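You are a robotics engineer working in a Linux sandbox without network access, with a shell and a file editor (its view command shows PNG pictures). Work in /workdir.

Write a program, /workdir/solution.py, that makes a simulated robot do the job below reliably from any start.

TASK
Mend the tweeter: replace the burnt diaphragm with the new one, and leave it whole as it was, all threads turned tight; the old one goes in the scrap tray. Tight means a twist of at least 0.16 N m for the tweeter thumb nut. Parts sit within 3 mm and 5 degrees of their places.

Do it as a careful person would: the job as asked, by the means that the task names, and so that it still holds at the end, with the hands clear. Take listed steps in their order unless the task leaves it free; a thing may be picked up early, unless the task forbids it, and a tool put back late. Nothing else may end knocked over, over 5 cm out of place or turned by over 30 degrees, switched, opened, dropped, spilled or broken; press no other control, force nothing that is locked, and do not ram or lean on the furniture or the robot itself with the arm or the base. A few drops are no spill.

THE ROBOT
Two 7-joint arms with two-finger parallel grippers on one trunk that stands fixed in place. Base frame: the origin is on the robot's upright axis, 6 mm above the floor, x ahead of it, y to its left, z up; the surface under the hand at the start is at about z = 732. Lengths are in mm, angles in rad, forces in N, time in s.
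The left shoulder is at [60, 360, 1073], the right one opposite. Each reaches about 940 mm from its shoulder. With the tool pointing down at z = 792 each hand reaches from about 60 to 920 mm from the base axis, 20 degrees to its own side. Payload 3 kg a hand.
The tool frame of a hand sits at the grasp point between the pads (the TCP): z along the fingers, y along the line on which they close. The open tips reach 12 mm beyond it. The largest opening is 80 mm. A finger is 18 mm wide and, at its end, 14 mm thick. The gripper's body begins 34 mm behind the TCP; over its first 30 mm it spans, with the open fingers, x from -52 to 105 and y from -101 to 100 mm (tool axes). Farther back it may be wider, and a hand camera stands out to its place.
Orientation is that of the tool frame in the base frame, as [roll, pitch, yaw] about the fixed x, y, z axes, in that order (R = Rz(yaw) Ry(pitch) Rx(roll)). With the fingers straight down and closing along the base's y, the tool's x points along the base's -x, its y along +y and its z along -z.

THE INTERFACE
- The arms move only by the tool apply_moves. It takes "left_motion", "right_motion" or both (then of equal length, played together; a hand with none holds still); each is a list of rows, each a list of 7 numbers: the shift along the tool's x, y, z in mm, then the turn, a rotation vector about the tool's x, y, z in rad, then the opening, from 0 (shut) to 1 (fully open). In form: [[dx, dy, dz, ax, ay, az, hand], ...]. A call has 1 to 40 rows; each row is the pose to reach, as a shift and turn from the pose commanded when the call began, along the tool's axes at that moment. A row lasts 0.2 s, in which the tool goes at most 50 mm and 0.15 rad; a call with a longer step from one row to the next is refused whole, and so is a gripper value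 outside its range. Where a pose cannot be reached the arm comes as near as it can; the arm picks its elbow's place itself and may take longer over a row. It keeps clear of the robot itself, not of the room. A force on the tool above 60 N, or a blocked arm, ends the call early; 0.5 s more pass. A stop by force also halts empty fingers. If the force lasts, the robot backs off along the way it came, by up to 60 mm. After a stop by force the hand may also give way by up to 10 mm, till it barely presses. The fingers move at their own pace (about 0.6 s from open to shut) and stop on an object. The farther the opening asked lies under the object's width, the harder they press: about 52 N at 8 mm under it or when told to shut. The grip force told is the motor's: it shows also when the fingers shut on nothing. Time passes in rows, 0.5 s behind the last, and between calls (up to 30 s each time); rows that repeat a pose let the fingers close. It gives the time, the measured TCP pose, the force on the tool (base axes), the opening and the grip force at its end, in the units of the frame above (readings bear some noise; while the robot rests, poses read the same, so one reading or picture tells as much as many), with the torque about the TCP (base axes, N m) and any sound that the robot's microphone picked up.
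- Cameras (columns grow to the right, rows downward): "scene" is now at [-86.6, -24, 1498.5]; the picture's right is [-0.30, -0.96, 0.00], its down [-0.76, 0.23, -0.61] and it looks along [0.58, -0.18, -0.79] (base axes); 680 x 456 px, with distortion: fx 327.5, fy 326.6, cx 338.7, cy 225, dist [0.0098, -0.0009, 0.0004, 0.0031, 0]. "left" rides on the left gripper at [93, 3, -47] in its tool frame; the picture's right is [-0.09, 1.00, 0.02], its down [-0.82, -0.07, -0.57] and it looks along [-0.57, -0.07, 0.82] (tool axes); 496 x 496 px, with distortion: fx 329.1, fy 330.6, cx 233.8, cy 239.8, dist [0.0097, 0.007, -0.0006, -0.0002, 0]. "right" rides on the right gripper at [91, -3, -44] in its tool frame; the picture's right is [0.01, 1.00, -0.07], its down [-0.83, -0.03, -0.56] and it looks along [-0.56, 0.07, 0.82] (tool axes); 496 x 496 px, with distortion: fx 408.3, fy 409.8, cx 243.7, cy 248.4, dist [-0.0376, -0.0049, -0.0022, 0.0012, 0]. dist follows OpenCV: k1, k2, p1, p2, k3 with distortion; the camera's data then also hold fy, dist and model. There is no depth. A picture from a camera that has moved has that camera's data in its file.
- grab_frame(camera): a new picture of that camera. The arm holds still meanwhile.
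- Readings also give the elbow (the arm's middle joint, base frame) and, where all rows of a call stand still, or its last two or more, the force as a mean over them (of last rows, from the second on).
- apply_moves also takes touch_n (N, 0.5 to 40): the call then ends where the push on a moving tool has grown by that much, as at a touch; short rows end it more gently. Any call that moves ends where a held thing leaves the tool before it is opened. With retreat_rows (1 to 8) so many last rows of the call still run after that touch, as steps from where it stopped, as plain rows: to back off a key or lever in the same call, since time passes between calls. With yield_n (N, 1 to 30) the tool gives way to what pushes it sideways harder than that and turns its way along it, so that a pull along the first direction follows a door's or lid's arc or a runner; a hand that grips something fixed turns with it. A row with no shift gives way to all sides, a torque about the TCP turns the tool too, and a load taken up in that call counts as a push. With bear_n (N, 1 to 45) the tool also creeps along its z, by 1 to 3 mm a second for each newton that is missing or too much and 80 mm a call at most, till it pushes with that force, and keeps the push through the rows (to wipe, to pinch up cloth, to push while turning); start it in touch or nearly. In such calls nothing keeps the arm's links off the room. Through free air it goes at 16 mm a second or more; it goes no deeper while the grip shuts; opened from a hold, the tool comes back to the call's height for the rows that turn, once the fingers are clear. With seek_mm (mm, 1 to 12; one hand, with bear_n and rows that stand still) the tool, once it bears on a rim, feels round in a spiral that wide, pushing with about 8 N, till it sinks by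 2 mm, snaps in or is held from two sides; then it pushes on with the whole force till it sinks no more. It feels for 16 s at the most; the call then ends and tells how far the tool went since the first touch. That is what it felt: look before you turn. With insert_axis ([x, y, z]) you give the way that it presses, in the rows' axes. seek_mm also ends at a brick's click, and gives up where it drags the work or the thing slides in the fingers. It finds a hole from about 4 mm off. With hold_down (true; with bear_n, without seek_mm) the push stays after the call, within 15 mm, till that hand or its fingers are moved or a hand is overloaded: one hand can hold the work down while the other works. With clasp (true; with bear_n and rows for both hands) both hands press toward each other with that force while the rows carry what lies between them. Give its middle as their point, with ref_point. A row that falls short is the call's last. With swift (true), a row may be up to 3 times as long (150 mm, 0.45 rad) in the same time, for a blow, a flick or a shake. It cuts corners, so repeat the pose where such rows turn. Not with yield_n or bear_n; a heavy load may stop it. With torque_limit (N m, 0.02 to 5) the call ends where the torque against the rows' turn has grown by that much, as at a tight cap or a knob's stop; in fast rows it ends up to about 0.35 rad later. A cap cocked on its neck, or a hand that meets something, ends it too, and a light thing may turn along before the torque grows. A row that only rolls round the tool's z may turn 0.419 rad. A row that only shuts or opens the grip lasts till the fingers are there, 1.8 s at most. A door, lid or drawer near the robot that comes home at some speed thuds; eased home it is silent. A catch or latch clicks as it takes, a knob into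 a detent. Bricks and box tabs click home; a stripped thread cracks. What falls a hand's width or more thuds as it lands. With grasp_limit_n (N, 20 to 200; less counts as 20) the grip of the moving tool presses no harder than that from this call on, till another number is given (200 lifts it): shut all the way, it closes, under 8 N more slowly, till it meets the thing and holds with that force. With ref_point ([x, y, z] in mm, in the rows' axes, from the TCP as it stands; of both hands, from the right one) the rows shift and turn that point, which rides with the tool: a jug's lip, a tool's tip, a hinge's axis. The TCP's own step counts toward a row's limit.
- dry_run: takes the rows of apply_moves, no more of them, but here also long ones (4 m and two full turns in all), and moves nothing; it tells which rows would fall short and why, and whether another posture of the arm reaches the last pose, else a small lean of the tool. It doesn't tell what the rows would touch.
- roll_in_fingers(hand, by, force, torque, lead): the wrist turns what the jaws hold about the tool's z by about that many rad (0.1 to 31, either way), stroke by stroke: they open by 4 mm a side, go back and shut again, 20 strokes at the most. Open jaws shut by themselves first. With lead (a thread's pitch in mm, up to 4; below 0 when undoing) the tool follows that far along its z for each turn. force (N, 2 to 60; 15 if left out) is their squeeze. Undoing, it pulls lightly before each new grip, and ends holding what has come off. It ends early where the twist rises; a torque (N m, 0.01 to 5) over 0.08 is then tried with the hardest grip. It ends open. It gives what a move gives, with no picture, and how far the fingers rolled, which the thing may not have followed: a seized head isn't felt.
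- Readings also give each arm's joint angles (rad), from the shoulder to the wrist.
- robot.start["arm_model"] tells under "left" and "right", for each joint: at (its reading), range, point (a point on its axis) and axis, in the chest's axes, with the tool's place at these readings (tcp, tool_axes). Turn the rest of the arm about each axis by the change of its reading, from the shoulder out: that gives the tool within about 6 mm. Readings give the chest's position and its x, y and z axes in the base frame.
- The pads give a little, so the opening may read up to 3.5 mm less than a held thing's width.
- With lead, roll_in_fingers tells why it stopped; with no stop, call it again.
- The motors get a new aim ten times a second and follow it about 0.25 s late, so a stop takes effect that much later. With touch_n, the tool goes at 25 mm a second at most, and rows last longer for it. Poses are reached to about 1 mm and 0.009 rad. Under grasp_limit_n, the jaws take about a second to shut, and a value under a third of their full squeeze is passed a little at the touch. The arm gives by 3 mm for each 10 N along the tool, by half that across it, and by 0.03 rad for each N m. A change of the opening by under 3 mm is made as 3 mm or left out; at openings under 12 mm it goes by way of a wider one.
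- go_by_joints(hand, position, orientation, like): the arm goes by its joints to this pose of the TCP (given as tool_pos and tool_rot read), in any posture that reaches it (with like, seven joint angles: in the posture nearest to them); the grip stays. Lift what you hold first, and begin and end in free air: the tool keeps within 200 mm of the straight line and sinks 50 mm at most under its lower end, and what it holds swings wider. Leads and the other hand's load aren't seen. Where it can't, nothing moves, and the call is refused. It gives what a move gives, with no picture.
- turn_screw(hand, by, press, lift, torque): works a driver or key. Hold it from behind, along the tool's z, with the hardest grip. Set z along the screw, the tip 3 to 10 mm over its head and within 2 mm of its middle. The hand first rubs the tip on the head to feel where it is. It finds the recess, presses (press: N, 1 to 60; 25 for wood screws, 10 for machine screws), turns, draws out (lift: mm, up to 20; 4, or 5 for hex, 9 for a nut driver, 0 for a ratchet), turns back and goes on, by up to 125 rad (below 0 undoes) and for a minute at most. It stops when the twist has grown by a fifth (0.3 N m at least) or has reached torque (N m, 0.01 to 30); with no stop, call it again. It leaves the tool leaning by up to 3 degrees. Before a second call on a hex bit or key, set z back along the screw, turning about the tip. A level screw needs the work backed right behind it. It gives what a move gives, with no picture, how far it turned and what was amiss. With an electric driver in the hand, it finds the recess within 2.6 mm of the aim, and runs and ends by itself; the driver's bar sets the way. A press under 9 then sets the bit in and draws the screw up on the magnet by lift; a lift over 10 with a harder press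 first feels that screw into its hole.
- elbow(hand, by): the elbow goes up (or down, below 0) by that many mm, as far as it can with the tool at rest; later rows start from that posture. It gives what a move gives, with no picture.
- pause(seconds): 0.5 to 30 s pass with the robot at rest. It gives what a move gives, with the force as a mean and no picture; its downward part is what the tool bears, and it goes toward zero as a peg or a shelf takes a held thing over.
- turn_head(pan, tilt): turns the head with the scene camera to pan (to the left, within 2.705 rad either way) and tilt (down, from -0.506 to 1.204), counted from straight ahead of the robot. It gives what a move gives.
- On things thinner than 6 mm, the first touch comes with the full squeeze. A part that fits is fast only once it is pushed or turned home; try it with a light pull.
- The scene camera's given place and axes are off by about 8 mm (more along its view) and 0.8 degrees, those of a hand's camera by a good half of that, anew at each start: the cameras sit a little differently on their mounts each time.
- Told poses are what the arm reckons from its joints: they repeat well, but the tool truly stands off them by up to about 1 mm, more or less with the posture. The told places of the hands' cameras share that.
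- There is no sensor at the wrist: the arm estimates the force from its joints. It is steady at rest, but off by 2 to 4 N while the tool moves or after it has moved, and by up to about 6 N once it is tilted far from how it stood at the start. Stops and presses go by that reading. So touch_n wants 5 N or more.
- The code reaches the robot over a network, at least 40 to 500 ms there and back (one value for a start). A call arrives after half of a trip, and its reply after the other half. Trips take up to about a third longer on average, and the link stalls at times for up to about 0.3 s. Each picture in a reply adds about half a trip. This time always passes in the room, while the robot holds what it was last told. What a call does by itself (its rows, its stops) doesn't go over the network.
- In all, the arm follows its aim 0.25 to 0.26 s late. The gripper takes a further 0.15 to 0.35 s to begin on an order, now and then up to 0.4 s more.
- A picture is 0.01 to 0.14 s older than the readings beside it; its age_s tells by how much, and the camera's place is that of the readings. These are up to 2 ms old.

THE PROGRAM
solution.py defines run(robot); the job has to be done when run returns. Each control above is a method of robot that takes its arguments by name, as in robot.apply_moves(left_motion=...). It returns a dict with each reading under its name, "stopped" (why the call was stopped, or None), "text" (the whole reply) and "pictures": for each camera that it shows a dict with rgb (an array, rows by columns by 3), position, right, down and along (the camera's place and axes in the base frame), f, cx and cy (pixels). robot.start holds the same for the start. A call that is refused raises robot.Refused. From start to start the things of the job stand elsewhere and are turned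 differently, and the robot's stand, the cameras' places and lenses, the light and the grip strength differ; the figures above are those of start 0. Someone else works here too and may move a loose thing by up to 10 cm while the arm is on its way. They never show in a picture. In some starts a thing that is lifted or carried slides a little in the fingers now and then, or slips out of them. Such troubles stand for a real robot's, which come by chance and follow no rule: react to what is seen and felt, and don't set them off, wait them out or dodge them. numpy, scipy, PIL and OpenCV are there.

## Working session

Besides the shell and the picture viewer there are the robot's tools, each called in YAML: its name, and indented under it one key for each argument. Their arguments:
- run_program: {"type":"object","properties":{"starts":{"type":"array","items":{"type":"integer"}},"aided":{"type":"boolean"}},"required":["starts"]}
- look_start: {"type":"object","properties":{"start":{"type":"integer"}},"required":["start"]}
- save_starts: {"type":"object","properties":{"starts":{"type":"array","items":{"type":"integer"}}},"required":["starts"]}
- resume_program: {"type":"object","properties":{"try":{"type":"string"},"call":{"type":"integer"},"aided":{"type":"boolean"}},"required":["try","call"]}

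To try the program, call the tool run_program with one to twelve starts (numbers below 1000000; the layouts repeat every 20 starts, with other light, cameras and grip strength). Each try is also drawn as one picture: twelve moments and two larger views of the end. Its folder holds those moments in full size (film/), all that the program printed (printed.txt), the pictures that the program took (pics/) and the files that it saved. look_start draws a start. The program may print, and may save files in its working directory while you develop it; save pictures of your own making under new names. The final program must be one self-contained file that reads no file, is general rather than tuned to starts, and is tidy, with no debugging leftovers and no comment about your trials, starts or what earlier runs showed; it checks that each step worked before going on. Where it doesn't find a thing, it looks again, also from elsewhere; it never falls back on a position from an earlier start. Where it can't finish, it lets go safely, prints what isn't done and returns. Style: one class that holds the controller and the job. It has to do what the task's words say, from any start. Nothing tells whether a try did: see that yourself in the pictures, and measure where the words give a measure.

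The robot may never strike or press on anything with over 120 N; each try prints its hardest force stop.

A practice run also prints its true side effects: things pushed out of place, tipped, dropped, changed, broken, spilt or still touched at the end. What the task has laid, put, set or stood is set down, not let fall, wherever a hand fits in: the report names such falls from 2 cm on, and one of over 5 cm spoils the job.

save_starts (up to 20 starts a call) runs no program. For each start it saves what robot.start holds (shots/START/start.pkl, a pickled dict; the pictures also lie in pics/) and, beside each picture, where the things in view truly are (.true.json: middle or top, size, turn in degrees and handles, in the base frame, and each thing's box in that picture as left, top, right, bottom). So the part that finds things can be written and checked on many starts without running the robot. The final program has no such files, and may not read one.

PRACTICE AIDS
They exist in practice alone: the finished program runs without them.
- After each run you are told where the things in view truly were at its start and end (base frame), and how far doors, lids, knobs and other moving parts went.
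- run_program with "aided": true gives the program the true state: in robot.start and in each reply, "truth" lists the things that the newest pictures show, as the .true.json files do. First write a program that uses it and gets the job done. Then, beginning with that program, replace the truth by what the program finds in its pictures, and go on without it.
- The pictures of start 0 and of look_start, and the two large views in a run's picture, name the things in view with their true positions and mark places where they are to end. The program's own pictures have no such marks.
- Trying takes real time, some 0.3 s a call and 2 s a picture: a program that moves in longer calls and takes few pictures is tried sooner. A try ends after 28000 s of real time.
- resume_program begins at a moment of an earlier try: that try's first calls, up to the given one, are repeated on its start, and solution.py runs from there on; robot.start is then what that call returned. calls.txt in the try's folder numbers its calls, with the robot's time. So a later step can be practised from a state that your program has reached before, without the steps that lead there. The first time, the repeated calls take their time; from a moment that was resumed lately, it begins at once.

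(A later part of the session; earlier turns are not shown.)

run_program:
  starts: [160,161,162,163,164,165,166,167,168,169,170,171]
  aided: false

```text
start 160: the program ran to its end; ended at 920 s after 484 calls; force stops 0; side effects: none; picture: runs/033_start160/film.png
truly, at the start (base frame, mm): horn tweeter magnet middle [576.0, -28.0, 760.0], turned -132.0 degrees; throat cover middle [576.0, -28.0, 792.0], turned -132.0 degrees; new diaphragm middle [364.0, -278.0, 740.0], turned 142.0 degrees; tweeter thumb nut middle [607.0, 6.0, 791.0], turned -151.0 degrees; tweeter thumb nut middle [546.0, -63.0, 791.0], turned -149.0 degrees; burnt diaphragm middle [576.0, -28.0, 777.0], turned -132.0 degrees; scrap top [510.0, -276.0, 736.0], turned 33.0 degrees; level meter middle [633.0, 237.0, 759.0], turned -100.0 degrees; scrap tray middle [510.0, -276.0, 743.0], turned 33.0 degrees; leaflet middle [795.0, -40.0, 856.0], turned -91.0 degrees; yellow plug middle [473.0, 194.0, 738.0], turned -95.0 degrees; yellow plug middle [511.0, 294.0, 738.0], turned -99.0 degrees; dummy load middle [619.0, 424.0, 759.0], turned -89.0 degrees; yellow patch lead middle [403.0, 262.0, 735.0]; green plug middle [443.0, 342.0, 738.0], turned -112.0 degrees; green plug middle [478.0, 391.0, 738.0], turned -105.0 degrees
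truly, at the end (base frame, mm): horn tweeter magnet middle [578.0, -26.0, 760.0], turned -139.0 degrees; throat cover middle [577.0, -27.0, 792.0], turned -140.0 degrees; new diaphragm middle [577.0, -26.0, 777.0], turned 122.0 degrees; tweeter thumb nut middle [612.0, 4.0, 790.0], turned -86.0 degrees; tweeter thumb nut middle [543.0, -56.0, 790.0], turned -173.0 degrees; burnt diaphragm middle [508.0, -276.0, 744.0], turned -104.0 degrees; scrap top [510.0, -276.0, 736.0], turned 33.0 degrees; leaflet middle [795.0, -40.0, 856.0], turned -91.0 degrees; yellow plug middle [473.0, 194.0, 738.0], turned -95.0 degrees; level meter middle [633.0, 237.0, 759.0], turned -100.0 degrees; scrap tray middle [510.0, -276.0, 743.0], turned 33.0 degrees; green plug middle [443.0, 342.0, 738.0], turned -112.0 degrees; green patch lead middle [373.0, 398.0, 735.0]; green plug middle [478.0, 391.0, 738.0], turned -105.0 degrees; orange plug middle [490.0, 473.0, 739.0], turned -54.0 degrees; yellow patch lead middle [403.0, 262.0, 735.0]
The first nut is tight, at 0.33 N m.
The second nut is tight, at 0.37 N m.
The tweeter is mended.

start 161: the program ran to its end; ended at 1151 s after 526 calls; force stops 0; side effects: none; picture: runs/033_start161/film.png
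truly, at the start (base frame, mm): horn tweeter magnet middle [575.0, 2.0, 765.0], turned -21.0 degrees; throat cover middle [575.0, 2.0, 794.0], turned -21.0 degrees; new diaphragm middle [434.0, -252.0, 746.0], turned -179.0 degrees; tweeter thumb nut middle [536.0, 18.0, 792.0], turned -21.0 degrees; tweeter thumb nut middle [615.0, -13.0, 792.0], turned -21.0 degrees; burnt diaphragm middle [575.0, 2.0, 780.0], turned -21.0 degrees; scrap top [639.0, -273.0, 742.0], turned 68.0 degrees; yellow plug middle [556.0, 191.0, 745.0], turned -61.0 degrees; yellow plug middle [554.0, 250.0, 745.0], turned -99.0 degrees; level meter middle [695.0, 175.0, 765.0], turned -82.0 degrees; green plug middle [555.0, 325.0, 745.0], turned -95.0 degrees; yellow patch lead middle [465.0, 213.0, 741.0]; scrap tray middle [639.0, -273.0, 750.0], turned 68.0 degrees; green plug middle [550.0, 380.0, 745.0], turned -97.0 degrees; dummy load middle [698.0, 391.0, 765.0], turned -91.0 degrees; green patch lead middle [460.0, 358.0, 741.0]
truly, at the end (base frame, mm): horn tweeter magnet middle [577.0, 2.0, 765.0], turned -21.0 degrees; throat cover middle [578.0, 2.0, 794.0], turned -21.0 degrees; new diaphragm middle [578.0, 3.0, 780.0], turned -79.0 degrees; tweeter thumb nut middle [537.0, 17.0, 792.0], turned -89.0 degrees; tweeter thumb nut middle [617.0, -12.0, 792.0], turned -108.0 degrees; burnt diaphragm middle [640.0, -272.0, 750.0], turned -157.0 degrees; scrap top [639.0, -273.0, 742.0], turned 68.0 degrees; level meter middle [695.0, 175.0, 765.0], turned -82.0 degrees; yellow plug middle [556.0, 191.0, 745.0], turned -61.0 degrees; yellow patch lead middle [465.0, 213.0, 741.0]; yellow plug middle [554.0, 250.0, 745.0], turned -99.0 degrees; leaflet middle [851.0, -175.0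, 876.0], turned -82.0 degrees; green patch lead middle [460.0, 358.0, 741.0]; scrap tray middle [639.0, -273.0, 750.0], turned 68.0 degrees; orange plug middle [539.0, 411.0, 746.0], turned -90.0 degrees; green plug middle [550.0, 380.0, 745.0], turned -97.0 degrees
The first nut is tight, at 0.36 N m.
The second nut is tight, at 0.30 N m.
The tweeter is mended.

start 162: the program ran to its end; ended at 1095 s after 538 calls; force stops 0; side effects: none; picture: runs/033_start162/film.png
truly, at the start (base frame, mm): horn tweeter magnet middle [421.0, -80.0, 770.0], turned -41.0 degrees; throat cover middle [421.0, -80.0, 803.0], turned -41.0 degrees; new diaphragm middle [420.0, -264.0, 748.0], turned 72.0 degrees; tweeter thumb nut middle [384.0, -49.0, 801.0], turned -41.0 degrees; tweeter thumb nut middle [457.0, -112.0, 801.0], turned -41.0 degrees; burnt diaphragm middle [421.0, -80.0, 787.0], turned -41.0 degrees; scrap top [557.0, -255.0, 743.0], turned -130.0 degrees; scrap tray middle [557.0, -255.0, 750.0], turned -130.0 degrees; yellow plug middle [457.0, 273.0, 746.0], turned -156.0 degrees; level meter middle [613.0, 261.0, 766.0], turned -77.0 degrees; yellow plug middle [496.0, 318.0, 747.0], turned -140.0 degrees
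truly, at the end (base frame, mm): horn tweeter magnet middle [416.0, -83.0, 770.0], turned -50.0 degrees; throat cover middle [416.0, -83.0, 803.0], turned -50.0 degrees; new diaphragm middle [416.0, -83.0, 787.0], turned 157.0 degrees; tweeter thumb nut middle [385.0, -46.0, 801.0], turned 63.0 degrees; tweeter thumb nut middle [447.0, -120.0, 801.0], turned 92.0 degrees; burnt diaphragm middle [557.0, -256.0, 752.0], turned -87.0 degrees; scrap top [557.0, -255.0, 743.0], turned -130.0 degrees; scrap tray middle [557.0, -255.0, 750.0], turned -130.0 degrees; yellow patch lead middle [412.0, 360.0, 746.0]; green patch lead middle [425.0, 343.0, 743.0]; orange plug middle [432.0, 463.0, 747.0], turned -67.0 degrees; green plug middle [488.0, 403.0, 746.0], turned -48.0 degrees; green plug middle [504.0, 398.0, 746.0], turned -47.0 degrees; yellow plug middle [496.0, 318.0, 747.0], turned -140.0 degrees; yellow plug middle [457.0, 273.0, 746.0], turned -156.0 degrees; leaflet middle [774.0, -47.0, 867.0], turned -79.0 degrees
The first nut is tight, at 0.42 N m.
The second nut is tight, at 0.47 N m.
The tweeter is mended.

start 163: the program ran to its end; ended at 947 s after 527 calls; force stops 0; side effects: none; picture: runs/033_start163/film.png
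truly, at the start (base frame, mm): horn tweeter magnet middle [384.0, -124.0, 767.0], turned -106.0 degrees; throat cover middle [384.0, -124.0, 796.0], turned -106.0 degrees; new diaphragm middle [541.0, -208.0, 749.0], turned 13.0 degrees; tweeter thumb nut middle [396.0, -84.0, 795.0], turned -163.0 degrees; tweeter thumb nut middle [373.0, -164.0, 795.0], turned 51.0 degrees; scrap top [519.0, -399.0, 745.0], turned 137.0 degrees; scrap tray middle [519.0, -399.0, 752.0], turned 137.0 degrees; level meter middle [669.0, 57.0, 766.0], turned -62.0 degrees; yellow plug middle [566.0, 82.0, 747.0], turned -64.0 degrees; yellow patch lead middle [463.0, 57.0, 744.0]; yellow plug middle [496.0, 149.0, 747.0], turned -28.0 degrees; leaflet middle [773.0, -300.0, 875.0], turned -107.0 degrees; green plug middle [579.0, 219.0, 747.0], turned -110.0 degrees
truly, at the end (base frame, mm): horn tweeter magnet middle [384.0, -124.0, 767.0], turned -107.0 degrees; throat cover middle [384.0, -125.0, 796.0], turned -106.0 degrees; new diaphragm middle [385.0, -124.0, 782.0], turned 26.0 degrees; tweeter thumb nut middle [396.0, -84.0, 794.0], turned 162.0 degrees; tweeter thumb nut middle [372.0, -165.0, 794.0], turned 24.0 degrees; burnt diaphragm middle [520.0, -399.0, 753.0], turned -178.0 degrees; scrap top [519.0, -399.0, 745.0], turned 138.0 degrees; yellow patch lead middle [463.0, 57.0, 744.0]; yellow plug middle [566.0, 82.0, 747.0], turned -64.0 degrees; yellow plug middle [496.0, 149.0, 747.0], turned -28.0 degrees; blue plug middle [532.0, 471.0, 748.0], turned -71.0 degrees; orange plug middle [546.0, 313.0, 748.0], turned -56.0 degrees; green patch lead middle [498.0, 269.0, 744.0]; scrap tray middle [519.0, -399.0, 752.0], turned 138.0 degrees; level meter middle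 [669.0, 57.0, 766.0], turned -62.0 degrees; green plug middle [595.0, 296.0, 747.0], turned -82.0 degrees
The first nut is tight, at 0.35 N m.
The second nut is tight, at 0.43 N m.
The tweeter is mended.

start 164: the program ran to its end; ended at 1026 s after 650 calls; force stops 0; side effects: none; picture: runs/033_start164/film.png
truly, at the start (base frame, mm): horn tweeter magnet middle [595.0, -81.0, 777.0], turned -163.0 degrees; throat cover middle [595.0, -81.0, 811.0], turned -163.0 degrees; new diaphragm middle [468.0, -440.0, 756.0], turned 157.0 degrees; tweeter thumb nut middle [642.0, -67.0, 810.0], turned -129.0 degrees; tweeter thumb nut middle [549.0, -95.0, 809.0], turned 116.0 degrees; scrap top [628.0, -260.0, 751.0], turned 138.0 degrees; scrap tray middle [628.0, -260.0, 758.0], turned 138.0 degrees; yellow patch lead middle [469.0, 154.0, 750.0]; yellow plug middle [562.0, 155.0, 753.0], turned -81.0 degrees; yellow plug middle [555.0, 195.0, 753.0], turned -78.0 degrees; green plug middle [560.0, 235.0, 753.0], turned -124.0 degrees; green patch lead middle [481.0, 297.0, 750.0]; leaflet middle [852.0, -206.0, 885.0], turned -101.0 degrees; level meter middle [715.0, 95.0, 773.0], turned -99.0 degrees; green plug middle [572.0, 298.0, 753.0], turned -106.0 degrees
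truly, at the end (base frame, mm): horn tweeter magnet middle [603.0, -78.0, 777.0], turned -156.0 degrees; throat cover middle [456.0, -216.0, 772.0], turned 150.0 degrees; new diaphragm middle [468.0, -440.0, 756.0], turned 157.0 degrees; tweeter thumb nut middle [457.0, 6.0, 763.0], turned -171.0 degrees; tweeter thumb nut middle [441.0, -73.0, 763.0], turned 154.0 degrees; burnt diaphragm middle [505.0, -312.0, 756.0], turned -88.0 degrees; scrap top [628.0, -260.0, 751.0], turned 138.0 degrees; scrap tray middle [628.0, -260.0, 758.0], turned 138.0 degrees; green patch lead middle [481.0, 297.0, 750.0]; leaflet middle [852.0, -206.0, 885.0], turned -101.0 degrees; orange plug middle [590.0, 371.0, 754.0], turned -97.0 degrees; green plug middle [572.0, 298.0, 753.0], turned -106.0 degrees; green plug middle [560.0, 235.0, 753.0], turned -124.0 degrees; blue plug middle [609.0, 508.0, 754.0], turned -61.0 degrees; yellow patch lead middle [469.0, 154.0, 750.0]; yellow plug middle [555.0, 195.0, 753.0], turned -78.0 degrees
Trying again, as the tray could not be measured.
Trying again, as the tray could not be measured.
Trying again, as the tray could not be measured.
Trying again, as the tray could not be measured.
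Trying again, as the tray could not be measured.
Trying again, as the tray could not be measured.
Trying again, as the tray could not be measured.
Trying again, as the tray could not be measured.
Trying again, as the tray could not be measured.
Trying again, as the tray could not be measured.
Gave up, as the tray could not be measured. Not done: scrap the old diaphragm, put on the new diaphragm, put on the cover, screw the first nut tight, screw the second nut tight, check the tweeter.

start 165: the program ran to its end; ended at 1729 s after 823 calls; force stops 0; side effects: none; picture: runs/033_start165/film.png
truly, at the start (base frame, mm): horn tweeter magnet middle [566.0, -134.0, 771.0], turned -122.0 degrees; throat cover middle [566.0, -134.0, 800.0], turned -122.0 degrees; new diaphragm middle [405.0, -353.0, 752.0], turned 105.0 degrees; tweeter thumb nut middle [589.0, -97.0, 798.0], turned -122.0 degrees; tweeter thumb nut middle [544.0, -170.0, 798.0], turned -122.0 degrees; burnt diaphragm middle [566.0, -134.0, 786.0], turned -122.0 degrees; scrap top [581.0, -300.0, 748.0], turned -82.0 degrees; yellow plug middle [490.0, 144.0, 751.0], turned -81.0 degrees; scrap tray middle [581.0, -300.0, 756.0], turned -82.0 degrees; level meter middle [670.0, 210.0, 772.0], turned -79.0 degrees; leaflet middle [850.0, -90.0, 877.0], turned -79.0 degrees; yellow patch lead middle [389.0, 168.0, 747.0]; yellow plug middle [462.0, 252.0, 751.0], turned -55.0 degrees; green plug middle [476.0, 306.0, 751.0], turned -90.0 degrees; green plug middle [488.0, 332.0, 751.0], turned -115.0 degrees
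truly, at the end (base frame, mm): horn tweeter magnet middle [565.0, -127.0, 771.0], turned -126.0 degrees; throat cover middle [566.0, -127.0, 800.0], turned -126.0 degrees; new diaphragm middle [565.0, -127.0, 786.0], turned 118.0 degrees; tweeter thumb nut middle [590.0, -92.0, 798.0], turned 168.0 degrees; tweeter thumb nut middle [540.0, -161.0, 799.0], turned -171.0 degrees; burnt diaphragm middle [584.0, -296.0, 756.0], turned -127.0 degrees; scrap top [581.0, -300.0, 748.0], turned -82.0 degrees; scrap tray middle [581.0, -300.0, 756.0], turned -82.0 degrees; leaflet middle [850.0, -90.0, 877.0], turned -79.0 degrees; green patch lead middle [400.0, 347.0, 748.0]; orange plug middle [471.0, 408.0, 752.0], turned -79.0 degrees; green plug middle [488.0, 332.0, 751.0], turned -115.0 degrees; yellow plug middle [490.0, 144.0, 751.0], turned -81.0 degrees; green plug middle [476.0, 306.0, 751.0], turned -90.0 degrees; yellow plug middle [462.0, 252.0, 751.0], turned -55.0 degrees; blue plug middle [463.0, 549.0, 752.0], turned -76.0 degrees
Trying again, as the first nut slipped from the fingers.
Trying again, as the first nut is no longer where it was.
Trying again, as the first nut slipped from the fingers.
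Trying again, as the first nut slipped from the fingers.
The first nut is tight, at 0.34 N m.
The second nut is tight, at 0.36 N m.
The tweeter is mended.

start 166: the program ran to its end; ended at 870 s after 484 calls; force stops 0; side effects: none; picture: runs/033_start166/film.png
truly, at the start (base frame, mm): horn tweeter magnet middle [600.0, 12.0, 771.0], turned -26.0 degrees; throat cover middle [600.0, 12.0, 804.0], turned -26.0 degrees; new diaphragm middle [518.0, -257.0, 749.0], turned 51.0 degrees; tweeter thumb nut middle [556.0, 33.0, 803.0], turned 169.0 degrees; tweeter thumb nut middle [644.0, -9.0, 803.0], turned -100.0 degrees; burnt diaphragm middle [600.0, 12.0, 788.0], turned -26.0 degrees; scrap top [638.0, -224.0, 745.0], turned 121.0 degrees; level meter middle [715.0, 208.0, 765.0], turned -60.0 degrees; yellow plug middle [615.0, 235.0, 747.0], turned -124.0 degrees; yellow plug middle [586.0, 156.0, 747.0], turned -134.0 degrees; green plug middle [620.0, 318.0, 747.0], turned -48.0 degrees; yellow patch lead middle [524.0, 244.0, 744.0]; green patch lead middle [533.0, 307.0, 746.0]; dummy load middle [717.0, 399.0, 765.0], turned -89.0 degrees; scrap tray middle [638.0, -224.0, 752.0], turned 121.0 degrees; green plug middle [593.0, 396.0, 747.0], turned -47.0 degrees
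truly, at the end (base frame, mm): horn tweeter magnet middle [601.0, 12.0, 771.0], turned -26.0 degrees; throat cover middle [601.0, 11.0, 804.0], turned -26.0 degrees; new diaphragm middle [602.0, 12.0, 788.0], turned 145.0 degrees; tweeter thumb nut middle [558.0, 34.0, 802.0], turned 98.0 degrees; tweeter thumb nut middle [645.0, -9.0, 802.0], turned -95.0 degrees; burnt diaphragm middle [636.0, -224.0, 753.0], turned -98.0 degrees; scrap top [639.0, -224.0, 745.0], turned 121.0 degrees; yellow plug middle [586.0, 156.0, 747.0], turned -134.0 degrees; level meter middle [715.0, 208.0, 765.0], turned -60.0 degrees; yellow plug middle [615.0, 235.0, 747.0], turned -124.0 degrees; scrap tray middle [639.0, -224.0, 752.0], turned 121.0 degrees; yellow patch lead middle [524.0, 244.0, 744.0]; green patch lead middle [533.0, 307.0, 746.0]; green plug middle [620.0, 318.0, 747.0], turned -48.0 degrees; orange plug middle [578.0, 414.0, 748.0], turned -57.0 degrees; green plug middle [593.0, 396.0, 747.0], turned -47.0 degrees
The first nut is tight, at 0.37 N m.
The second nut is tight, at 0.39 N m.
The tweeter is mended.

start 167: the program ran to its end; ended at 1084 s after 529 calls; force stops 0; side effects: hd burnt was dropped, not set down; picture: runs/033_start167/film.png
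truly, at the start (base frame, mm): horn tweeter magnet middle [523.0, -145.0, 771.0], turned -123.0 degrees; throat cover middle [523.0, -145.0, 800.0], turned -123.0 degrees; new diaphragm middle [687.0, -74.0, 752.0], turned 129.0 degrees; tweeter thumb nut middle [546.0, -109.0, 798.0], turned -123.0 degrees; tweeter thumb nut middle [500.0, -180.0, 798.0], turned 51.0 degrees; burnt diaphragm middle [523.0, -145.0, 786.0], turned -123.0 degrees; scrap top [708.0, -278.0, 748.0], turned -145.0 degrees; scrap tray middle [708.0, -278.0, 755.0], turned -145.0 degrees; yellow patch lead middle [525.0, 134.0, 748.0]; yellow plug middle [618.0, 160.0, 751.0], turned -78.0 degrees; yellow plug middle [589.0, 185.0, 752.0], turned -39.0 degrees; green plug middle [617.0, 244.0, 751.0], turned -89.0 degrees; green patch lead middle [529.0, 269.0, 748.0]; level meter middle [777.0, 151.0, 771.0], turned -68.0 degrees; green plug middle [624.0, 270.0, 751.0], turned -102.0 degrees
truly, at the end (base frame, mm): horn tweeter magnet middle [526.0, -142.0, 771.0], turned -124.0 degrees; throat cover middle [526.0, -141.0, 800.0], turned -124.0 degrees; new diaphragm middle [526.0, -141.0, 786.0], turned 124.0 degrees; tweeter thumb nut middle [549.0, -107.0, 798.0], turned -135.0 degrees; tweeter thumb nut middle [502.0, -176.0, 798.0], turned 14.0 degrees; burnt diaphragm middle [730.0, -283.0, 756.0], turned -106.0 degrees; scrap top [708.0, -278.0, 748.0], turned -145.0 degrees; scrap tray middle [708.0, -278.0, 755.0], turned -145.0 degrees; yellow patch lead middle [525.0, 134.0, 748.0]; orange plug middle [580.0, 370.0, 752.0], turned -66.0 degrees; green patch lead middle [529.0, 269.0, 748.0]; yellow plug middle [618.0, 160.0, 751.0], turned -78.0 degrees; yellow plug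 middle [589.0, 185.0, 752.0], turned -39.0 degrees; blue plug middle [576.0, 525.0, 752.0], turned -57.0 degrees; green plug middle [624.0, 270.0, 751.0], turned -102.0 degrees; green plug middle [617.0, 244.0, 751.0], turned -89.0 degrees
The first nut is tight, at 0.48 N m.
The second nut is tight, at 0.40 N m.
The tweeter is mended.

start 168: the program ran to its end; ended at 1043 s after 608 calls; force stops 0; side effects: none; picture: runs/033_start168/film.png
truly, at the start (base frame, mm): horn tweeter magnet middle [654.0, 18.0, 771.0], turned -72.0 degrees; throat cover middle [654.0, 18.0, 802.0], turned -72.0 degrees; new diaphragm middle [455.0, -117.0, 750.0], turned -149.0 degrees; tweeter thumb nut middle [640.0, 61.0, 801.0], turned 71.0 degrees; tweeter thumb nut middle [668.0, -26.0, 800.0], turned -72.0 degrees; burnt diaphragm middle [654.0, 18.0, 787.0], turned -72.0 degrees; scrap top [638.0, -161.0, 746.0], turned 176.0 degrees; yellow plug middle [571.0, 250.0, 749.0], turned -85.0 degrees; scrap tray middle [638.0, -161.0, 753.0], turned 176.0 degrees; yellow plug middle [552.0, 286.0, 749.0], turned -97.0 degrees; yellow patch lead middle [468.0, 261.0, 745.0]; green plug middle [557.0, 319.0, 749.0], turned -96.0 degrees; level meter middle [749.0, 236.0, 770.0], turned -89.0 degrees; green patch lead middle [457.0, 352.0, 745.0]; green plug middle [545.0, 392.0, 749.0], turned -86.0 degrees; leaflet middle [861.0, -152.0, 885.0], turned -89.0 degrees
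truly, at the end (base frame, mm): horn tweeter magnet middle [655.0, 19.0, 771.0], turned -72.0 degrees; throat cover middle [656.0, 19.0, 802.0], turned -72.0 degrees; new diaphragm middle [655.0, 20.0, 787.0], turned -116.0 degrees; tweeter thumb nut middle [641.0, 63.0, 800.0], turned -68.0 degrees; tweeter thumb nut middle [669.0, -24.0, 800.0], turned 113.0 degrees; burnt diaphragm middle [633.0, -158.0, 754.0], turned -143.0 degrees; scrap top [638.0, -161.0, 746.0], turned 176.0 degrees; scrap tray middle [638.0, -161.0, 753.0], turned 176.0 degrees; leaflet middle [861.0, -152.0, 885.0], turned -89.0 degrees; level meter middle [749.0, 236.0, 770.0], turned -89.0 degrees; yellow plug middle [571.0, 250.0, 749.0], turned -85.0 degrees; green patch lead middle [457.0, 352.0, 745.0]; yellow plug middle [552.0, 286.0, 749.0], turned -97.0 degrees; green plug middle [545.0, 392.0, 749.0], turned -86.0 degrees; yellow patch lead middle [468.0, 261.0, 745.0]; green plug middle [557.0, 319.0, 749.0], turned -96.0 degrees
Trying again, as the cover is no longer where it was.
The first nut is tight, at 0.36 N m.
Trying again, as the second nut slipped from the fingers.
The second nut is tight, at 0.34 N m.
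The tweeter is mended.

start 169: the program ran to its end; ended at 1111 s after 551 calls; force stops 0; side effects: none; picture: runs/033_start169/film.png
truly, at the start (base frame, mm): horn tweeter magnet middle [428.0, -190.0, 759.0], turned -84.0 degrees; throat cover middle [428.0, -190.0, 790.0], turned -84.0 degrees; new diaphragm middle [521.0, -19.0, 738.0], turned -40.0 degrees; tweeter thumb nut middle [423.0, -145.0, 788.0], turned -84.0 degrees; tweeter thumb nut middle [433.0, -235.0, 789.0], turned -143.0 degrees; burnt diaphragm middle [428.0, -190.0, 775.0], turned -84.0 degrees; scrap top [579.0, -180.0, 734.0], turned 110.0 degrees; scrap tray middle [579.0, -180.0, 742.0], turned 110.0 degrees; yellow plug middle [423.0, 248.0, 737.0], turned -152.0 degrees; leaflet middle [811.0, -132.0, 869.0], turned -88.0 degrees; level meter middle [636.0, 280.0, 757.0], turned -77.0 degrees; yellow plug middle [510.0, 302.0, 737.0], turned -128.0 degrees; green plug middle [460.0, 323.0, 737.0], turned -100.0 degrees; yellow patch lead middle [402.0, 339.0, 735.0]
truly, at the end (base frame, mm): horn tweeter magnet middle [432.0, -188.0, 759.0], turned -85.0 degrees; throat cover middle [433.0, -187.0, 790.0], turned -85.0 degrees; new diaphragm middle [431.0, -188.0, 775.0], turned -19.0 degrees; tweeter thumb nut middle [428.0, -142.0, 788.0], turned 101.0 degrees; tweeter thumb nut middle [436.0, -233.0, 788.0], turned 144.0 degrees; burnt diaphragm middle [581.0, -179.0, 743.0], turned -115.0 degrees; scrap top [580.0, -180.0, 734.0], turned 110.0 degrees; scrap tray middle [580.0, -180.0, 742.0], turned 110.0 degrees; green plug middle [443.0, 391.0, 737.0], turned -85.0 degrees; yellow patch lead middle [402.0, 339.0, 735.0]; green patch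 lead middle [360.0, 357.0, 733.0]; orange plug middle [431.0, 460.0, 738.0], turned -61.0 degrees; green plug middle [460.0, 323.0, 737.0], turned -100.0 degrees; yellow plug middle [423.0, 248.0, 737.0], turned -152.0 degrees; yellow plug middle [510.0, 302.0, 737.0], turned -128.0 degrees; dummy load middle [573.0, 456.0, 757.0], turned -83.0 degrees
The first nut is tight, at 0.48 N m.
The second nut is tight, at 0.35 N m.
The tweeter is mended.

start 170: the program ran to its end; ended at 871 s after 443 calls; force stops 0; side effects: none; picture: runs/033_start170/film.png
truly, at the start (base frame, mm): horn tweeter magnet middle [695.0, -64.0, 771.0], turned -113.0 degrees; throat cover middle [695.0, -64.0, 804.0], turned -113.0 degrees; new diaphragm middle [568.0, -108.0, 750.0], turned -10.0 degrees; tweeter thumb nut middle [714.0, -21.0, 802.0], turned 113.0 degrees; tweeter thumb nut middle [676.0, -108.0, 802.0], turned -113.0 degrees; scrap top [548.0, -376.0, 746.0], turned 116.0 degrees; yellow plug middle [613.0, 182.0, 749.0], turned -101.0 degrees; yellow plug middle [602.0, 258.0, 749.0], turned -93.0 degrees; yellow patch lead middle [514.0, 226.0, 745.0]; scrap tray middle [548.0, -376.0, 753.0], turned 116.0 degrees; green plug middle [662.0, 312.0, 749.0], turned -91.0 degrees; green patch lead middle [568.0, 342.0, 745.0]; level meter middle [801.0, 196.0, 770.0], turned -134.0 degrees; green plug middle [663.0, 368.0, 749.0], turned -91.0 degrees; orange plug middle [608.0, 427.0, 750.0], turned -78.0 degrees; dummy load middle [783.0, 401.0, 770.0], turned -91.0 degrees
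truly, at the end (base frame, mm): horn tweeter magnet middle [693.0, -61.0, 771.0], turned -111.0 degrees; throat cover middle [693.0, -62.0, 804.0], turned -111.0 degrees; new diaphragm middle [693.0, -60.0, 788.0], turned 29.0 degrees; tweeter thumb nut middle [710.0, -17.0, 802.0], turned 144.0 degrees; tweeter thumb nut middle [676.0, -105.0, 802.0], turned -164.0 degrees; burnt diaphragm middle [550.0, -374.0, 754.0], turned -17.0 degrees; scrap top [549.0, -375.0, 746.0], turned 116.0 degrees; leaflet middle [958.0, -108.0, 882.0], turned -88.0 degrees; yellow plug middle [613.0, 182.0, 749.0], turned -101.0 degrees; level meter middle [801.0, 196.0, 770.0], turned -134.0 degrees; green patch lead middle [568.0, 342.0, 745.0]; yellow patch lead middle [514.0, 226.0, 745.0]; orange plug middle [608.0, 427.0, 750.0], turned -78.0 degrees; yellow plug middle [602.0, 258.0, 749.0], turned -93.0 degrees; scrap tray middle [549.0, -375.0, 753.0], turned 116.0 degrees; green plug middle [663.0, 368.0, 749.0], turned -91.0 degrees
The first nut is tight, at 0.41 N m.
The second nut is tight, at 0.36 N m.
The tweeter is mended.

start 171: the program ran to its end; ended at 961 s after 535 calls; force stops 0; side effects: none; picture: runs/033_start171/film.png
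truly, at the start (base frame, mm): horn tweeter magnet middle [572.0, -91.0, 775.0], turned -107.0 degrees; throat cover middle [572.0, -91.0, 807.0], turned -107.0 degrees; new diaphragm middle [452.0, -388.0, 755.0], turned -163.0 degrees; tweeter thumb nut middle [585.0, -47.0, 805.0], turned -107.0 degrees; tweeter thumb nut middle [559.0, -135.0, 805.0], turned -107.0 degrees; burnt diaphragm middle [572.0, -91.0, 791.0], turned -107.0 degrees; scrap top [638.0, -284.0, 751.0], turned -85.0 degrees; yellow plug middle [602.0, 105.0, 753.0], turned -113.0 degrees; yellow patch lead middle [509.0, 170.0, 750.0]; level meter middle [695.0, 133.0, 773.0], turned -108.0 degrees; yellow plug middle [595.0, 219.0, 753.0], turned -95.0 degrees; scrap tray middle [638.0, -284.0, 757.0], turned -85.0 degrees; green patch lead middle [484.0, 279.0, 750.0]; green plug middle [590.0, 293.0, 753.0], turned -61.0 degrees; green plug middle [547.0, 324.0, 753.0], turned -91.0 degrees; dummy load middle [680.0, 343.0, 773.0], turned -87.0 degrees
truly, at the end (base frame, mm): horn tweeter magnet middle [572.0, -87.0, 775.0], turned -109.0 degrees; throat cover middle [572.0, -88.0, 807.0], turned -109.0 degrees; new diaphragm middle [572.0, -87.0, 791.0], turned -123.0 degrees; tweeter thumb nut middle [587.0, -44.0, 805.0], turned -82.0 degrees; tweeter thumb nut middle [557.0, -130.0, 805.0], turned 156.0 degrees; burnt diaphragm middle [636.0, -284.0, 759.0], turned -131.0 degrees; scrap top [638.0, -284.0, 751.0], turned -85.0 degrees; yellow plug middle [602.0, 105.0, 753.0], turned -113.0 degrees; scrap tray middle [638.0, -284.0, 757.0], turned -85.0 degrees; level meter middle [695.0, 133.0, 773.0], turned -108.0 degrees; yellow patch lead middle [509.0, 170.0, 750.0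]; orange plug middle [530.0, 381.0, 754.0], turned -53.0 degrees; leaflet middle [864.0, -274.0, 889.0], turned -101.0 degrees; green patch lead middle [484.0, 279.0, 750.0]; blue plug middle [515.0, 486.0, 754.0], turned -86.0 degrees; green plug middle [547.0, 324.0, 753.0], turned -91.0 degrees
The first nut is tight, at 0.29 N m.
The second nut is tight, at 0.35 N m.
The tweeter is mended.
```

View /workdir/runs/033_start164/film.png

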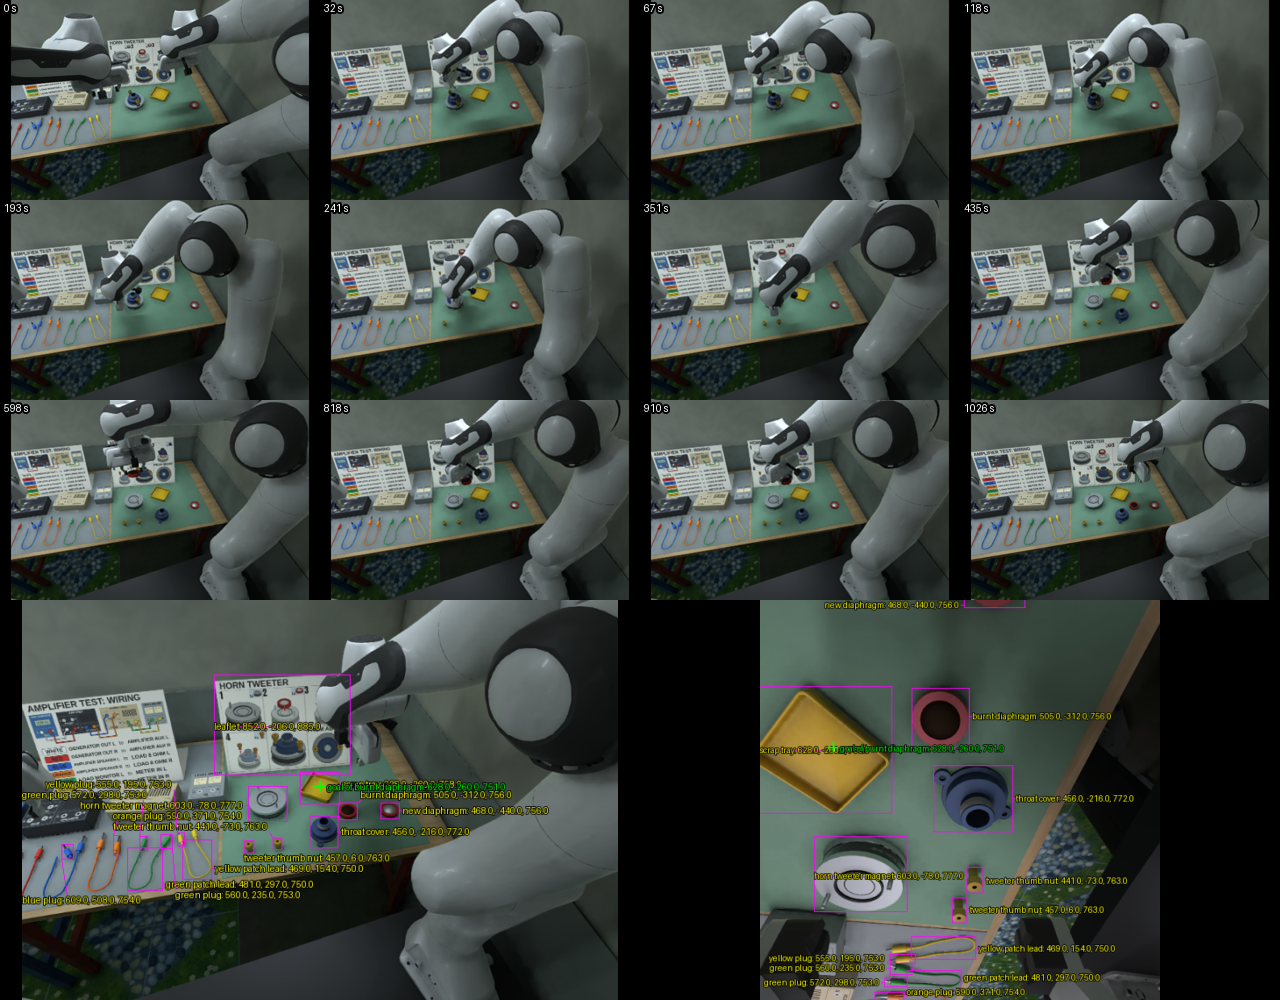

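```bash
cd /workdir && sed -n 330,620p src/e_job.py
```

```text
            at, _ = search(view, about, at, self.scale, 1.5, min(0.3 + apart(at, self.magnet) / 10, np.pi))
        slack = {"magnet": [0, 0, 0], "cover": [0.3, 0.3, 0], "diaphragm": [1, 1, 0], "nut": [0.1, 0.1, 1]}
        spread = np.concatenate([[1, 1, 1, 0.03, 0.005, 0.005] if nut else [2, 2, 0, 0.03, 0, 0],
                                 *(slack[kind_of(name)] for name in parts)])

        def adjusted(numbers):
            return ({name: parts[name] @ pose(*shift) for name, shift in zip(parts, numbers[6:].reshape(-1, 3))},
                    at @ pose(*numbers[:6]) @ inv(pivot))

        numbers, shares = fit([view], lambda n: (placed(*adjusted(n)), self.scale), spread)
        shares = dict(zip(parts, shares))
        if shares["magnet"] + shares.get("cover", shares["magnet"]) < 2 * least:
            return None
        parts, at = adjusted(numbers)
        return SimpleNamespace(pose=pose(*at[:2, 3], guess[2, 3], heading(at)), parts=parts, shares=shares)

    def in_the_way(self, name):
        return [(other, at) for other, at in self.things(name) if other != "tray"]

    def see_loose(self, view, name, guess):
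        """The pose of a loose thing that lies as the guess does and near it, or None."""
        if name == "tray":
            return tray_in(view, self.bench)
        level, others = pose(*guess[:3, 3]), self.in_the_way(name)
        parts = {name: inv(level) @ guess}
        level, _ = search(view, parts, level, self.scale, 27, np.pi / 2 if name == "cover" else 0)
        numbers, shares = fit([view], lambda n: (placed(parts, level @ pose(*n)), self.scale),
                              [2, 2, 0, 0.05 * (name == "cover")], others)
        scene = placed(parts, level @ pose(*numbers))
        if shares[0] < (0.72 if name in NUTS else 0.6) or painted_share(view, scene + others, 0, self.scale)[0] < 0.25:
            return None
        return scene[0][1]

    def see_held(self, view):
        """Follow the held part where it has slid down between the pads or, less likely, has shifted and swung."""
        def refined(at, spread, doubt):
            numbers, shares = fit([view], lambda n: (placed(parts, at @ pose(*n)), held.scale),
                                  [*spread, 0.03 * (held.name == "cover"), 0])
            return shares[0] - doubt, inv(self.hand) @ at @ pose(*numbers) @ parts[held.name]

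        held, pads = self.held, self.hand @ pose(roll=np.pi / 2)
        parts, drops = {held.name: pose(roll=-np.pi / 2) @ held.pose}, lattice([0], [0], np.arange(-15, 4, 0.5))
        sunk = pose(*drops[likeness(view, placed(parts, pads), held.scale, drops).argmax()]) @ pads
        for reach, swing in ((12, 0.5), (4.5, 0.12)):
            pads, _ = search(view, parts, pads, held.scale, reach, swing)
        share, now = max(refined(sunk, [0.7, 2, 0.5, 0.03], 0), refined(pads, [2, 2, 0.5, 0.05], 0.1),
                         key=lambda trial: trial[0])
        change = inv(held.pose) @ now
        if share > 0.55 and (norm(change[:3, 3]) > 0.8 or tilt(change) > 0.03 or abs(heading(change)) > 0.015):
            held.pose = now

    def without_lookalikes(self, view, name):
        """The view without the other things that have this one's colour."""
        kinds = (kind_of(name), "tray") if name in NUTS else (kind_of(name),)
        return masked(view, [1.1 * corners - 0.1 * corners.mean(axis=0) for other, at in self.things(name)
                             if kind_of(other) in kinds for corners in bodies(other, at, self.scale)])

    def likely_places(self, views, name):
        """Where the views show a thing's colour (the magnet's edges), as (view, place), the likeliest first."""
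        bulk, found = BULKS[kind_of(name)], []
        for view in views:
            edges = ramp(norm(view.grain, axis=-1), 0.05, 0.3)
            paint = {**view.paints, "tweeter": view.paints["cover"], "magnet": edges}[kind_of(name)]
            chart = from_above(view, paint * view.clear, self.bench + bulk.middle * self.scale)
            found += [(merit, view, place) for merit, place in blobs(chart, bulk.radius * self.scale, self.mat)]
        return [(view, place) for _, view, place in sorted(found, key=lambda entry: -entry[0])]

    def spot(self, name, view, guess):
        """Note where a loose thing or the magnet is, if the view shows it near the guess."""
        if name == "magnet":
            seen = self.see_tweeter(view, guess, 0.55)
            if seen:
                if apart(seen.pose, self.magnet) > 20:      # not the hand's doing, so that is its place now
                    self.home = seen.pose
                self.magnet, self.seen = seen.pose, seen
                self.fitted.update({nut: self.seat(nut, seen.parts[nut][2, 3] - EAR * self.scale)
                                    for nut in NUTS if seen.shares.get(nut, 0) > 0.5})
            return bool(seen)
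        at = self.see_loose(view, name, guess)
        twins = [there for other, there in self.things(name) if kind_of(other) == kind_of(name)]
        if at is None or any(apart(at, there) < 12 for there in twins):
            return False
        self.loose[name] = at
        return True

    def spot_anywhere(self, name, views):
        level = pose(z=self.magnet[2, 3], yaw=heading(self.magnet)) if name == "magnet" else pose(z=self.bench)
        return any(self.spot(name, view, pose(*place) @ level) for view, place in self.likely_places(views, name))

    def inspect(self, name, place):
        """Look round a place from three sides for a part that may lie in any way, and note its pose."""
        inland = CELL * ndimage.distance_transform_edt(self.mat) > 45
        over, views = pose(*best_cell(1000 * inland - away_from(place))), []
        self.rise()
        self.opening = 80.0
        for turn in (-1.2, 0.0, 1.2):
            self.move(self.aloft(over @ pose(yaw=easy_yaw(over) + turn)) @ pose(x=-15, z=45))
            views.append(self.look())
        others, steps = self.in_the_way(name), np.arange(-9, 10, 3.0)
        plain = [self.without_lookalikes(view, name) for view in views]
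        regions = [middle + lattice(steps, steps, steps - 4)
                   for middle in lumps(plain, name, [*place, self.bench], self.scale, others, self.mat)]
        if name in NUTS and "tray" in self.loose and apart(self.loose["tray"], pose(*place)) < 60:
            steps = np.arange(-45, 46, 3.0)     # there a nut does not show by its colour
            regions.append(carried(self.loose["tray"], lattice(steps, steps, TRAY_FLOOR + np.array([9, 13, 17]))))
        trials = (locate(views, name, region, self.scale, others) for region in regions)
        at = next((at for at in trials if at is not None), None)
        if at is None:
            return False
        if kind_of(name) == "diaphragm":
            top, bright = shiny_side(views, at, self.scale)
            if bright and name == "old diaphragm":
                return False
            if top != bright if name == "new diaphragm" else at[2, 2] < 0:
                at = at @ pose(z=2 * BULKS["diaphragm"].middle * self.scale, pitch=np.pi)
        if name in NUTS and "cover" in self.fitted and tilt(at) < 0.2 and apart(at, self.magnet @ self.seat(name)) < 4:
            self.fitted[name] = self.seat(name, (inv(self.magnet @ self.seat(name)) @ at)[2, 3])
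            raise Setback(f"the {name} is on its stud")
        self.loose[name] = pose(z=max(self.bench - np.vstack(bodies(name, at, self.scale))[:, 2].min(), 0)) @ at
        return True

    def lose(self, name):
        if name in self.loose:
            self.lost[name] = self.loose.pop(name)[:2, 3]

    def hunt(self, name):
        """Search for a thing: where it was lost, if that is known, and then all over the mat, from two sides."""
        self.loose.pop(name, None)
        if name in self.lost and self.inspect(name, self.lost.pop(name)):
            return
        for sideways in (False, True):
            views = [self.without_lookalikes(self.look(), name) for _ in self.sweep(sideways)]
            if name in ("magnet", "tray"):
                if self.spot_anywhere(name, views):
                    return
                continue
            places = []
            for _, place in self.likely_places(views, name):
                if len(places) < 3 and all(norm(place - other) > 50 for other in places):
                    places.append(place)
            if name in NUTS and "tray" in self.loose:
                places.insert(1, self.loose["tray"][:2, 3])
            if any(self.inspect(name, place) for place in places):
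                return
        raise Setback(f"the {name} is nowhere to be seen")

    def hover(self, name, aim):
        """Bring the hand over the pose aim(), which follows from where a thing is, and measure that thing afresh.

        Tells whether it shows from there; a part that was just inspected from three sides need not.
        """
        name = "magnet" if name in self.fitted else name
        found = name == "magnet" or name in self.loose
        for _ in range(4):
            hunted = not found
            if hunted:
                self.hunt(name)
            self.travel(aim())
            found = self.spot(name, self.look(), self.loose.get(name, self.magnet))
            if found and apart(aim(), self.hand) < 10 or hunted and name not in ("magnet", "tray"):
                return found
        raise Setback(f"the {name} could not be measured")

    def check_unmoved(self, name):
        """A last look from close by, before the hand goes in."""
        if name in self.fitted:
            seen = self.see_tweeter(self.look(), self.magnet)
            before, now = self.magnet, seen.pose if seen else None
        else:
            before, now = self.loose[name], self.see_loose(self.look(), name, self.loose[name])
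        if now is None or apart(before, now) > 3.5:
            self.lose(name)
            raise Setback(f"the {name} is no longer where it was")

    # ------------------------------------------------------------------------ taking and putting
    def width(self, name):
        return 2 * SHAPES[kind_of(name)][-1].radius * self.scale

    def grasp_height(self, name):
        return SHAPES[kind_of(name)][-1].high * self.scale + GRASPS[kind_of(name)].over

    def seat_grasp(self, name, turn=0.0):
        """The hand's pose for a part on the tweeter, with the fingers clear of neck, studs and nuts."""
        at = self.magnet @ self.fitted.get(name, self.seat(name)) @ pose(z=self.grasp_height(name))
        across = np.pi / 2 if name == "cover" and not NUTS.keys() & self.fitted.keys() else 0
        usual = easy_yaw(self.home, heading(self.home) + across, np.pi)
        return pose(*at[:3, 3], usual + wrapped(heading(self.magnet) + across - usual, np.pi) + turn)

    def loose_grasp(self, name):
        """The hand's pose for a loose part, however it lies: across its topmost drum, as nearly along it as can be.

        If there is room, the cover's ears point along the fingers' line, where the camera sees both.
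        """
        at, top, most = self.loose[name], SHAPES[kind_of(name)][-1], GRASPS[kind_of(name)]
        middle, opening = max((top.low + top.high) / 2, top.high - 8) * self.scale, self.width(name) + 14
        floor = np.vstack(bodies(name, at, self.scale))[:, 2].min()
        first = np.arctan2(at[2, 1], at[2, 0]) if tilt(at) > 0.1 else 0.0
        hands, costs = [], []
        for spin, lean in product(first + np.arange(24) * np.pi / 12, np.arange(-18, 30) * np.pi / 24):
            hand = at @ pose(z=middle, yaw=spin, pitch=lean) @ pose(z=9 if lean else self.grasp_height(name) - middle)
            if tilt(hand) < most.tilt and abs(lean) < most.lean and in_reach(hand):
                short = max(floor + 1.5 - lowest(hand, fingertips(opening)), self.bench + 3 - lowest(hand, PALM), 0)
                repeats = sum(apart(hand, miss) < 12 and abs(heading(inv(miss) @ hand)) < 0.4 for miss in self.misses)
                hands.append(pose(z=short) @ hand)
                costs.append((2 + 3 * abs(lean - 0.3) if lean else 0) + short ** 2 / 2 + 6 * repeats
                             + 0.02 * wrist_strain(hand) + 0.1 * abs(np.cos(spin)) * (name == "cover"))
        if not hands:
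            self.lose(name)
            raise Setback(f"the {name} lies so that the fingers cannot take it")
        return self.roomiest(hands, costs, opening, name)

    def reach(self, name, slack=14, turn=0.0):
        """Bring the open fingers round a part, on the tweeter or wherever it lies."""
        def grasp():
            return self.seat_grasp(name, turn) if name in self.fitted else self.loose_grasp(name)

        self.let_go()
        in_sight = self.hover(name, grasp)
        if name in self.fitted and self.seen.shares[name] < 0.4:
            del self.fitted[name]
            self.lost[name] = self.magnet[:2, 3]
            raise Setback(f"the {name} is not in its place")
        goal, self.opening = grasp(), self.width(name) + slack
        self.sink(goal @ pose(z=35), 0)
        if name in self.loose:
            self.misses.append(goal)
        if in_sight:
            self.check_unmoved(name)
        if self.move(goal, 3, via=[goal @ pose(z=30)], touch_n=TOUCH):
            if self.hand[2, 3] > goal[2, 3] + 3:
                self.lose(name)
                raise Setback(f"the fingers met something on the way down to the {name}")
            self.move(pose(z=1) @ self.hand, 3)

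    def close_on(self, name):
        """Shut the fingers on the part between them; where they catch on its seat, once more a little higher."""
        opening = self.opening
        self.grip(0, grasp_limit_n=GRASPS[kind_of(name)].force)
        if self.gap > self.width(name) + 3:
            self.play([pose(), pose(z=2), pose(z=2), pose(z=2)], [opening, opening, 0, 0])
        if abs(self.gap - self.width(name)) > 4:
            self.lose(name)
            raise Setback(f"the fingers did not get hold of the {name}")
        self.misses = []

    def lift(self, name, at):
        """Take up the gripped part, whose pose is at, after noting how it sits in the fingers."""
        within = inv(self.hand) @ at
        within[1, 3] = 0
        view = self.look()
        shifts = np.arange(-4, 4.1, 0.4)[:, None] * [0, 0, 1]
        merits = likeness(view, [(name, self.hand @ within)], self.scale, shifts @ self.hand[:3, :3].T)
        within = pose(*shifts[merits.argmax()]) @ within
        numbers, _ = fit([view], lambda n: ([(name, self.hand @ pose(*n[:4]) @ within)], self.scale + n[4]),
                         [0, 1, 2, 0.03 * (name == "cover"), 0.02])
        self.held = SimpleNamespace(name=name, gap=self.gap, scale=self.scale + numbers[4],
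                                    pose=pose(*numbers[:4]) @ within)
        self.loose.pop(name, None)
        self.fitted.pop(name, None)
        self.move(pose(z=GRASPS[kind_of(name)].entry * self.scale + 3) @ self.hand, 2.5)
        self.rise()

    def take(self, name):
        """Get a part upright into the fingers.  One that has fallen over is first stood up on the mat."""
        for _ in range(5):
            if name in NUTS and name in self.fitted:
                self.unscrew(name)
            elif not self.held:
                self.reach(name)
                self.close_on(name)
                self.lift(name, self.magnet @ self.seen.parts[name] if name in self.fitted else self.loose[name])
            if tilt(self.held.pose) < 0.1:
                return
            self.park()
        raise Setback(f"the {name} cannot be stood up")

    def carrying_to(self, place, yaw):
        """The hand's pose, at about this yaw, that stands the held part upright at a place."""
        return pose(*place, yaw + heading(self.held.pose)) @ inv(self.held.pose)

    def set_down(self, goal):
        """Lower the held part till it rests, let go, and see how it lies."""
        name = self.held.name
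        self.sink(goal, 45)
        if self.move(pose(z=8) @ goal, 3, touch_n=TOUCH) and self.hand[2, 3] > goal[2, 3] + 14:
            raise Setback(f"something is in the way of the {name}")
        short = self.feel_down(goal, min(8, lowest(goal, PALM) - self.bench - 2))
        at = pose(z=short * (short > 3)) @ goal @ self.held.pose
        self.let_go()
        self.rise()
        stands = tilt(at) < 0.1 and tilt(goal) < 0.3 and self.spot(name, self.look(), pose(*at[:3, 3], heading(at)))
```

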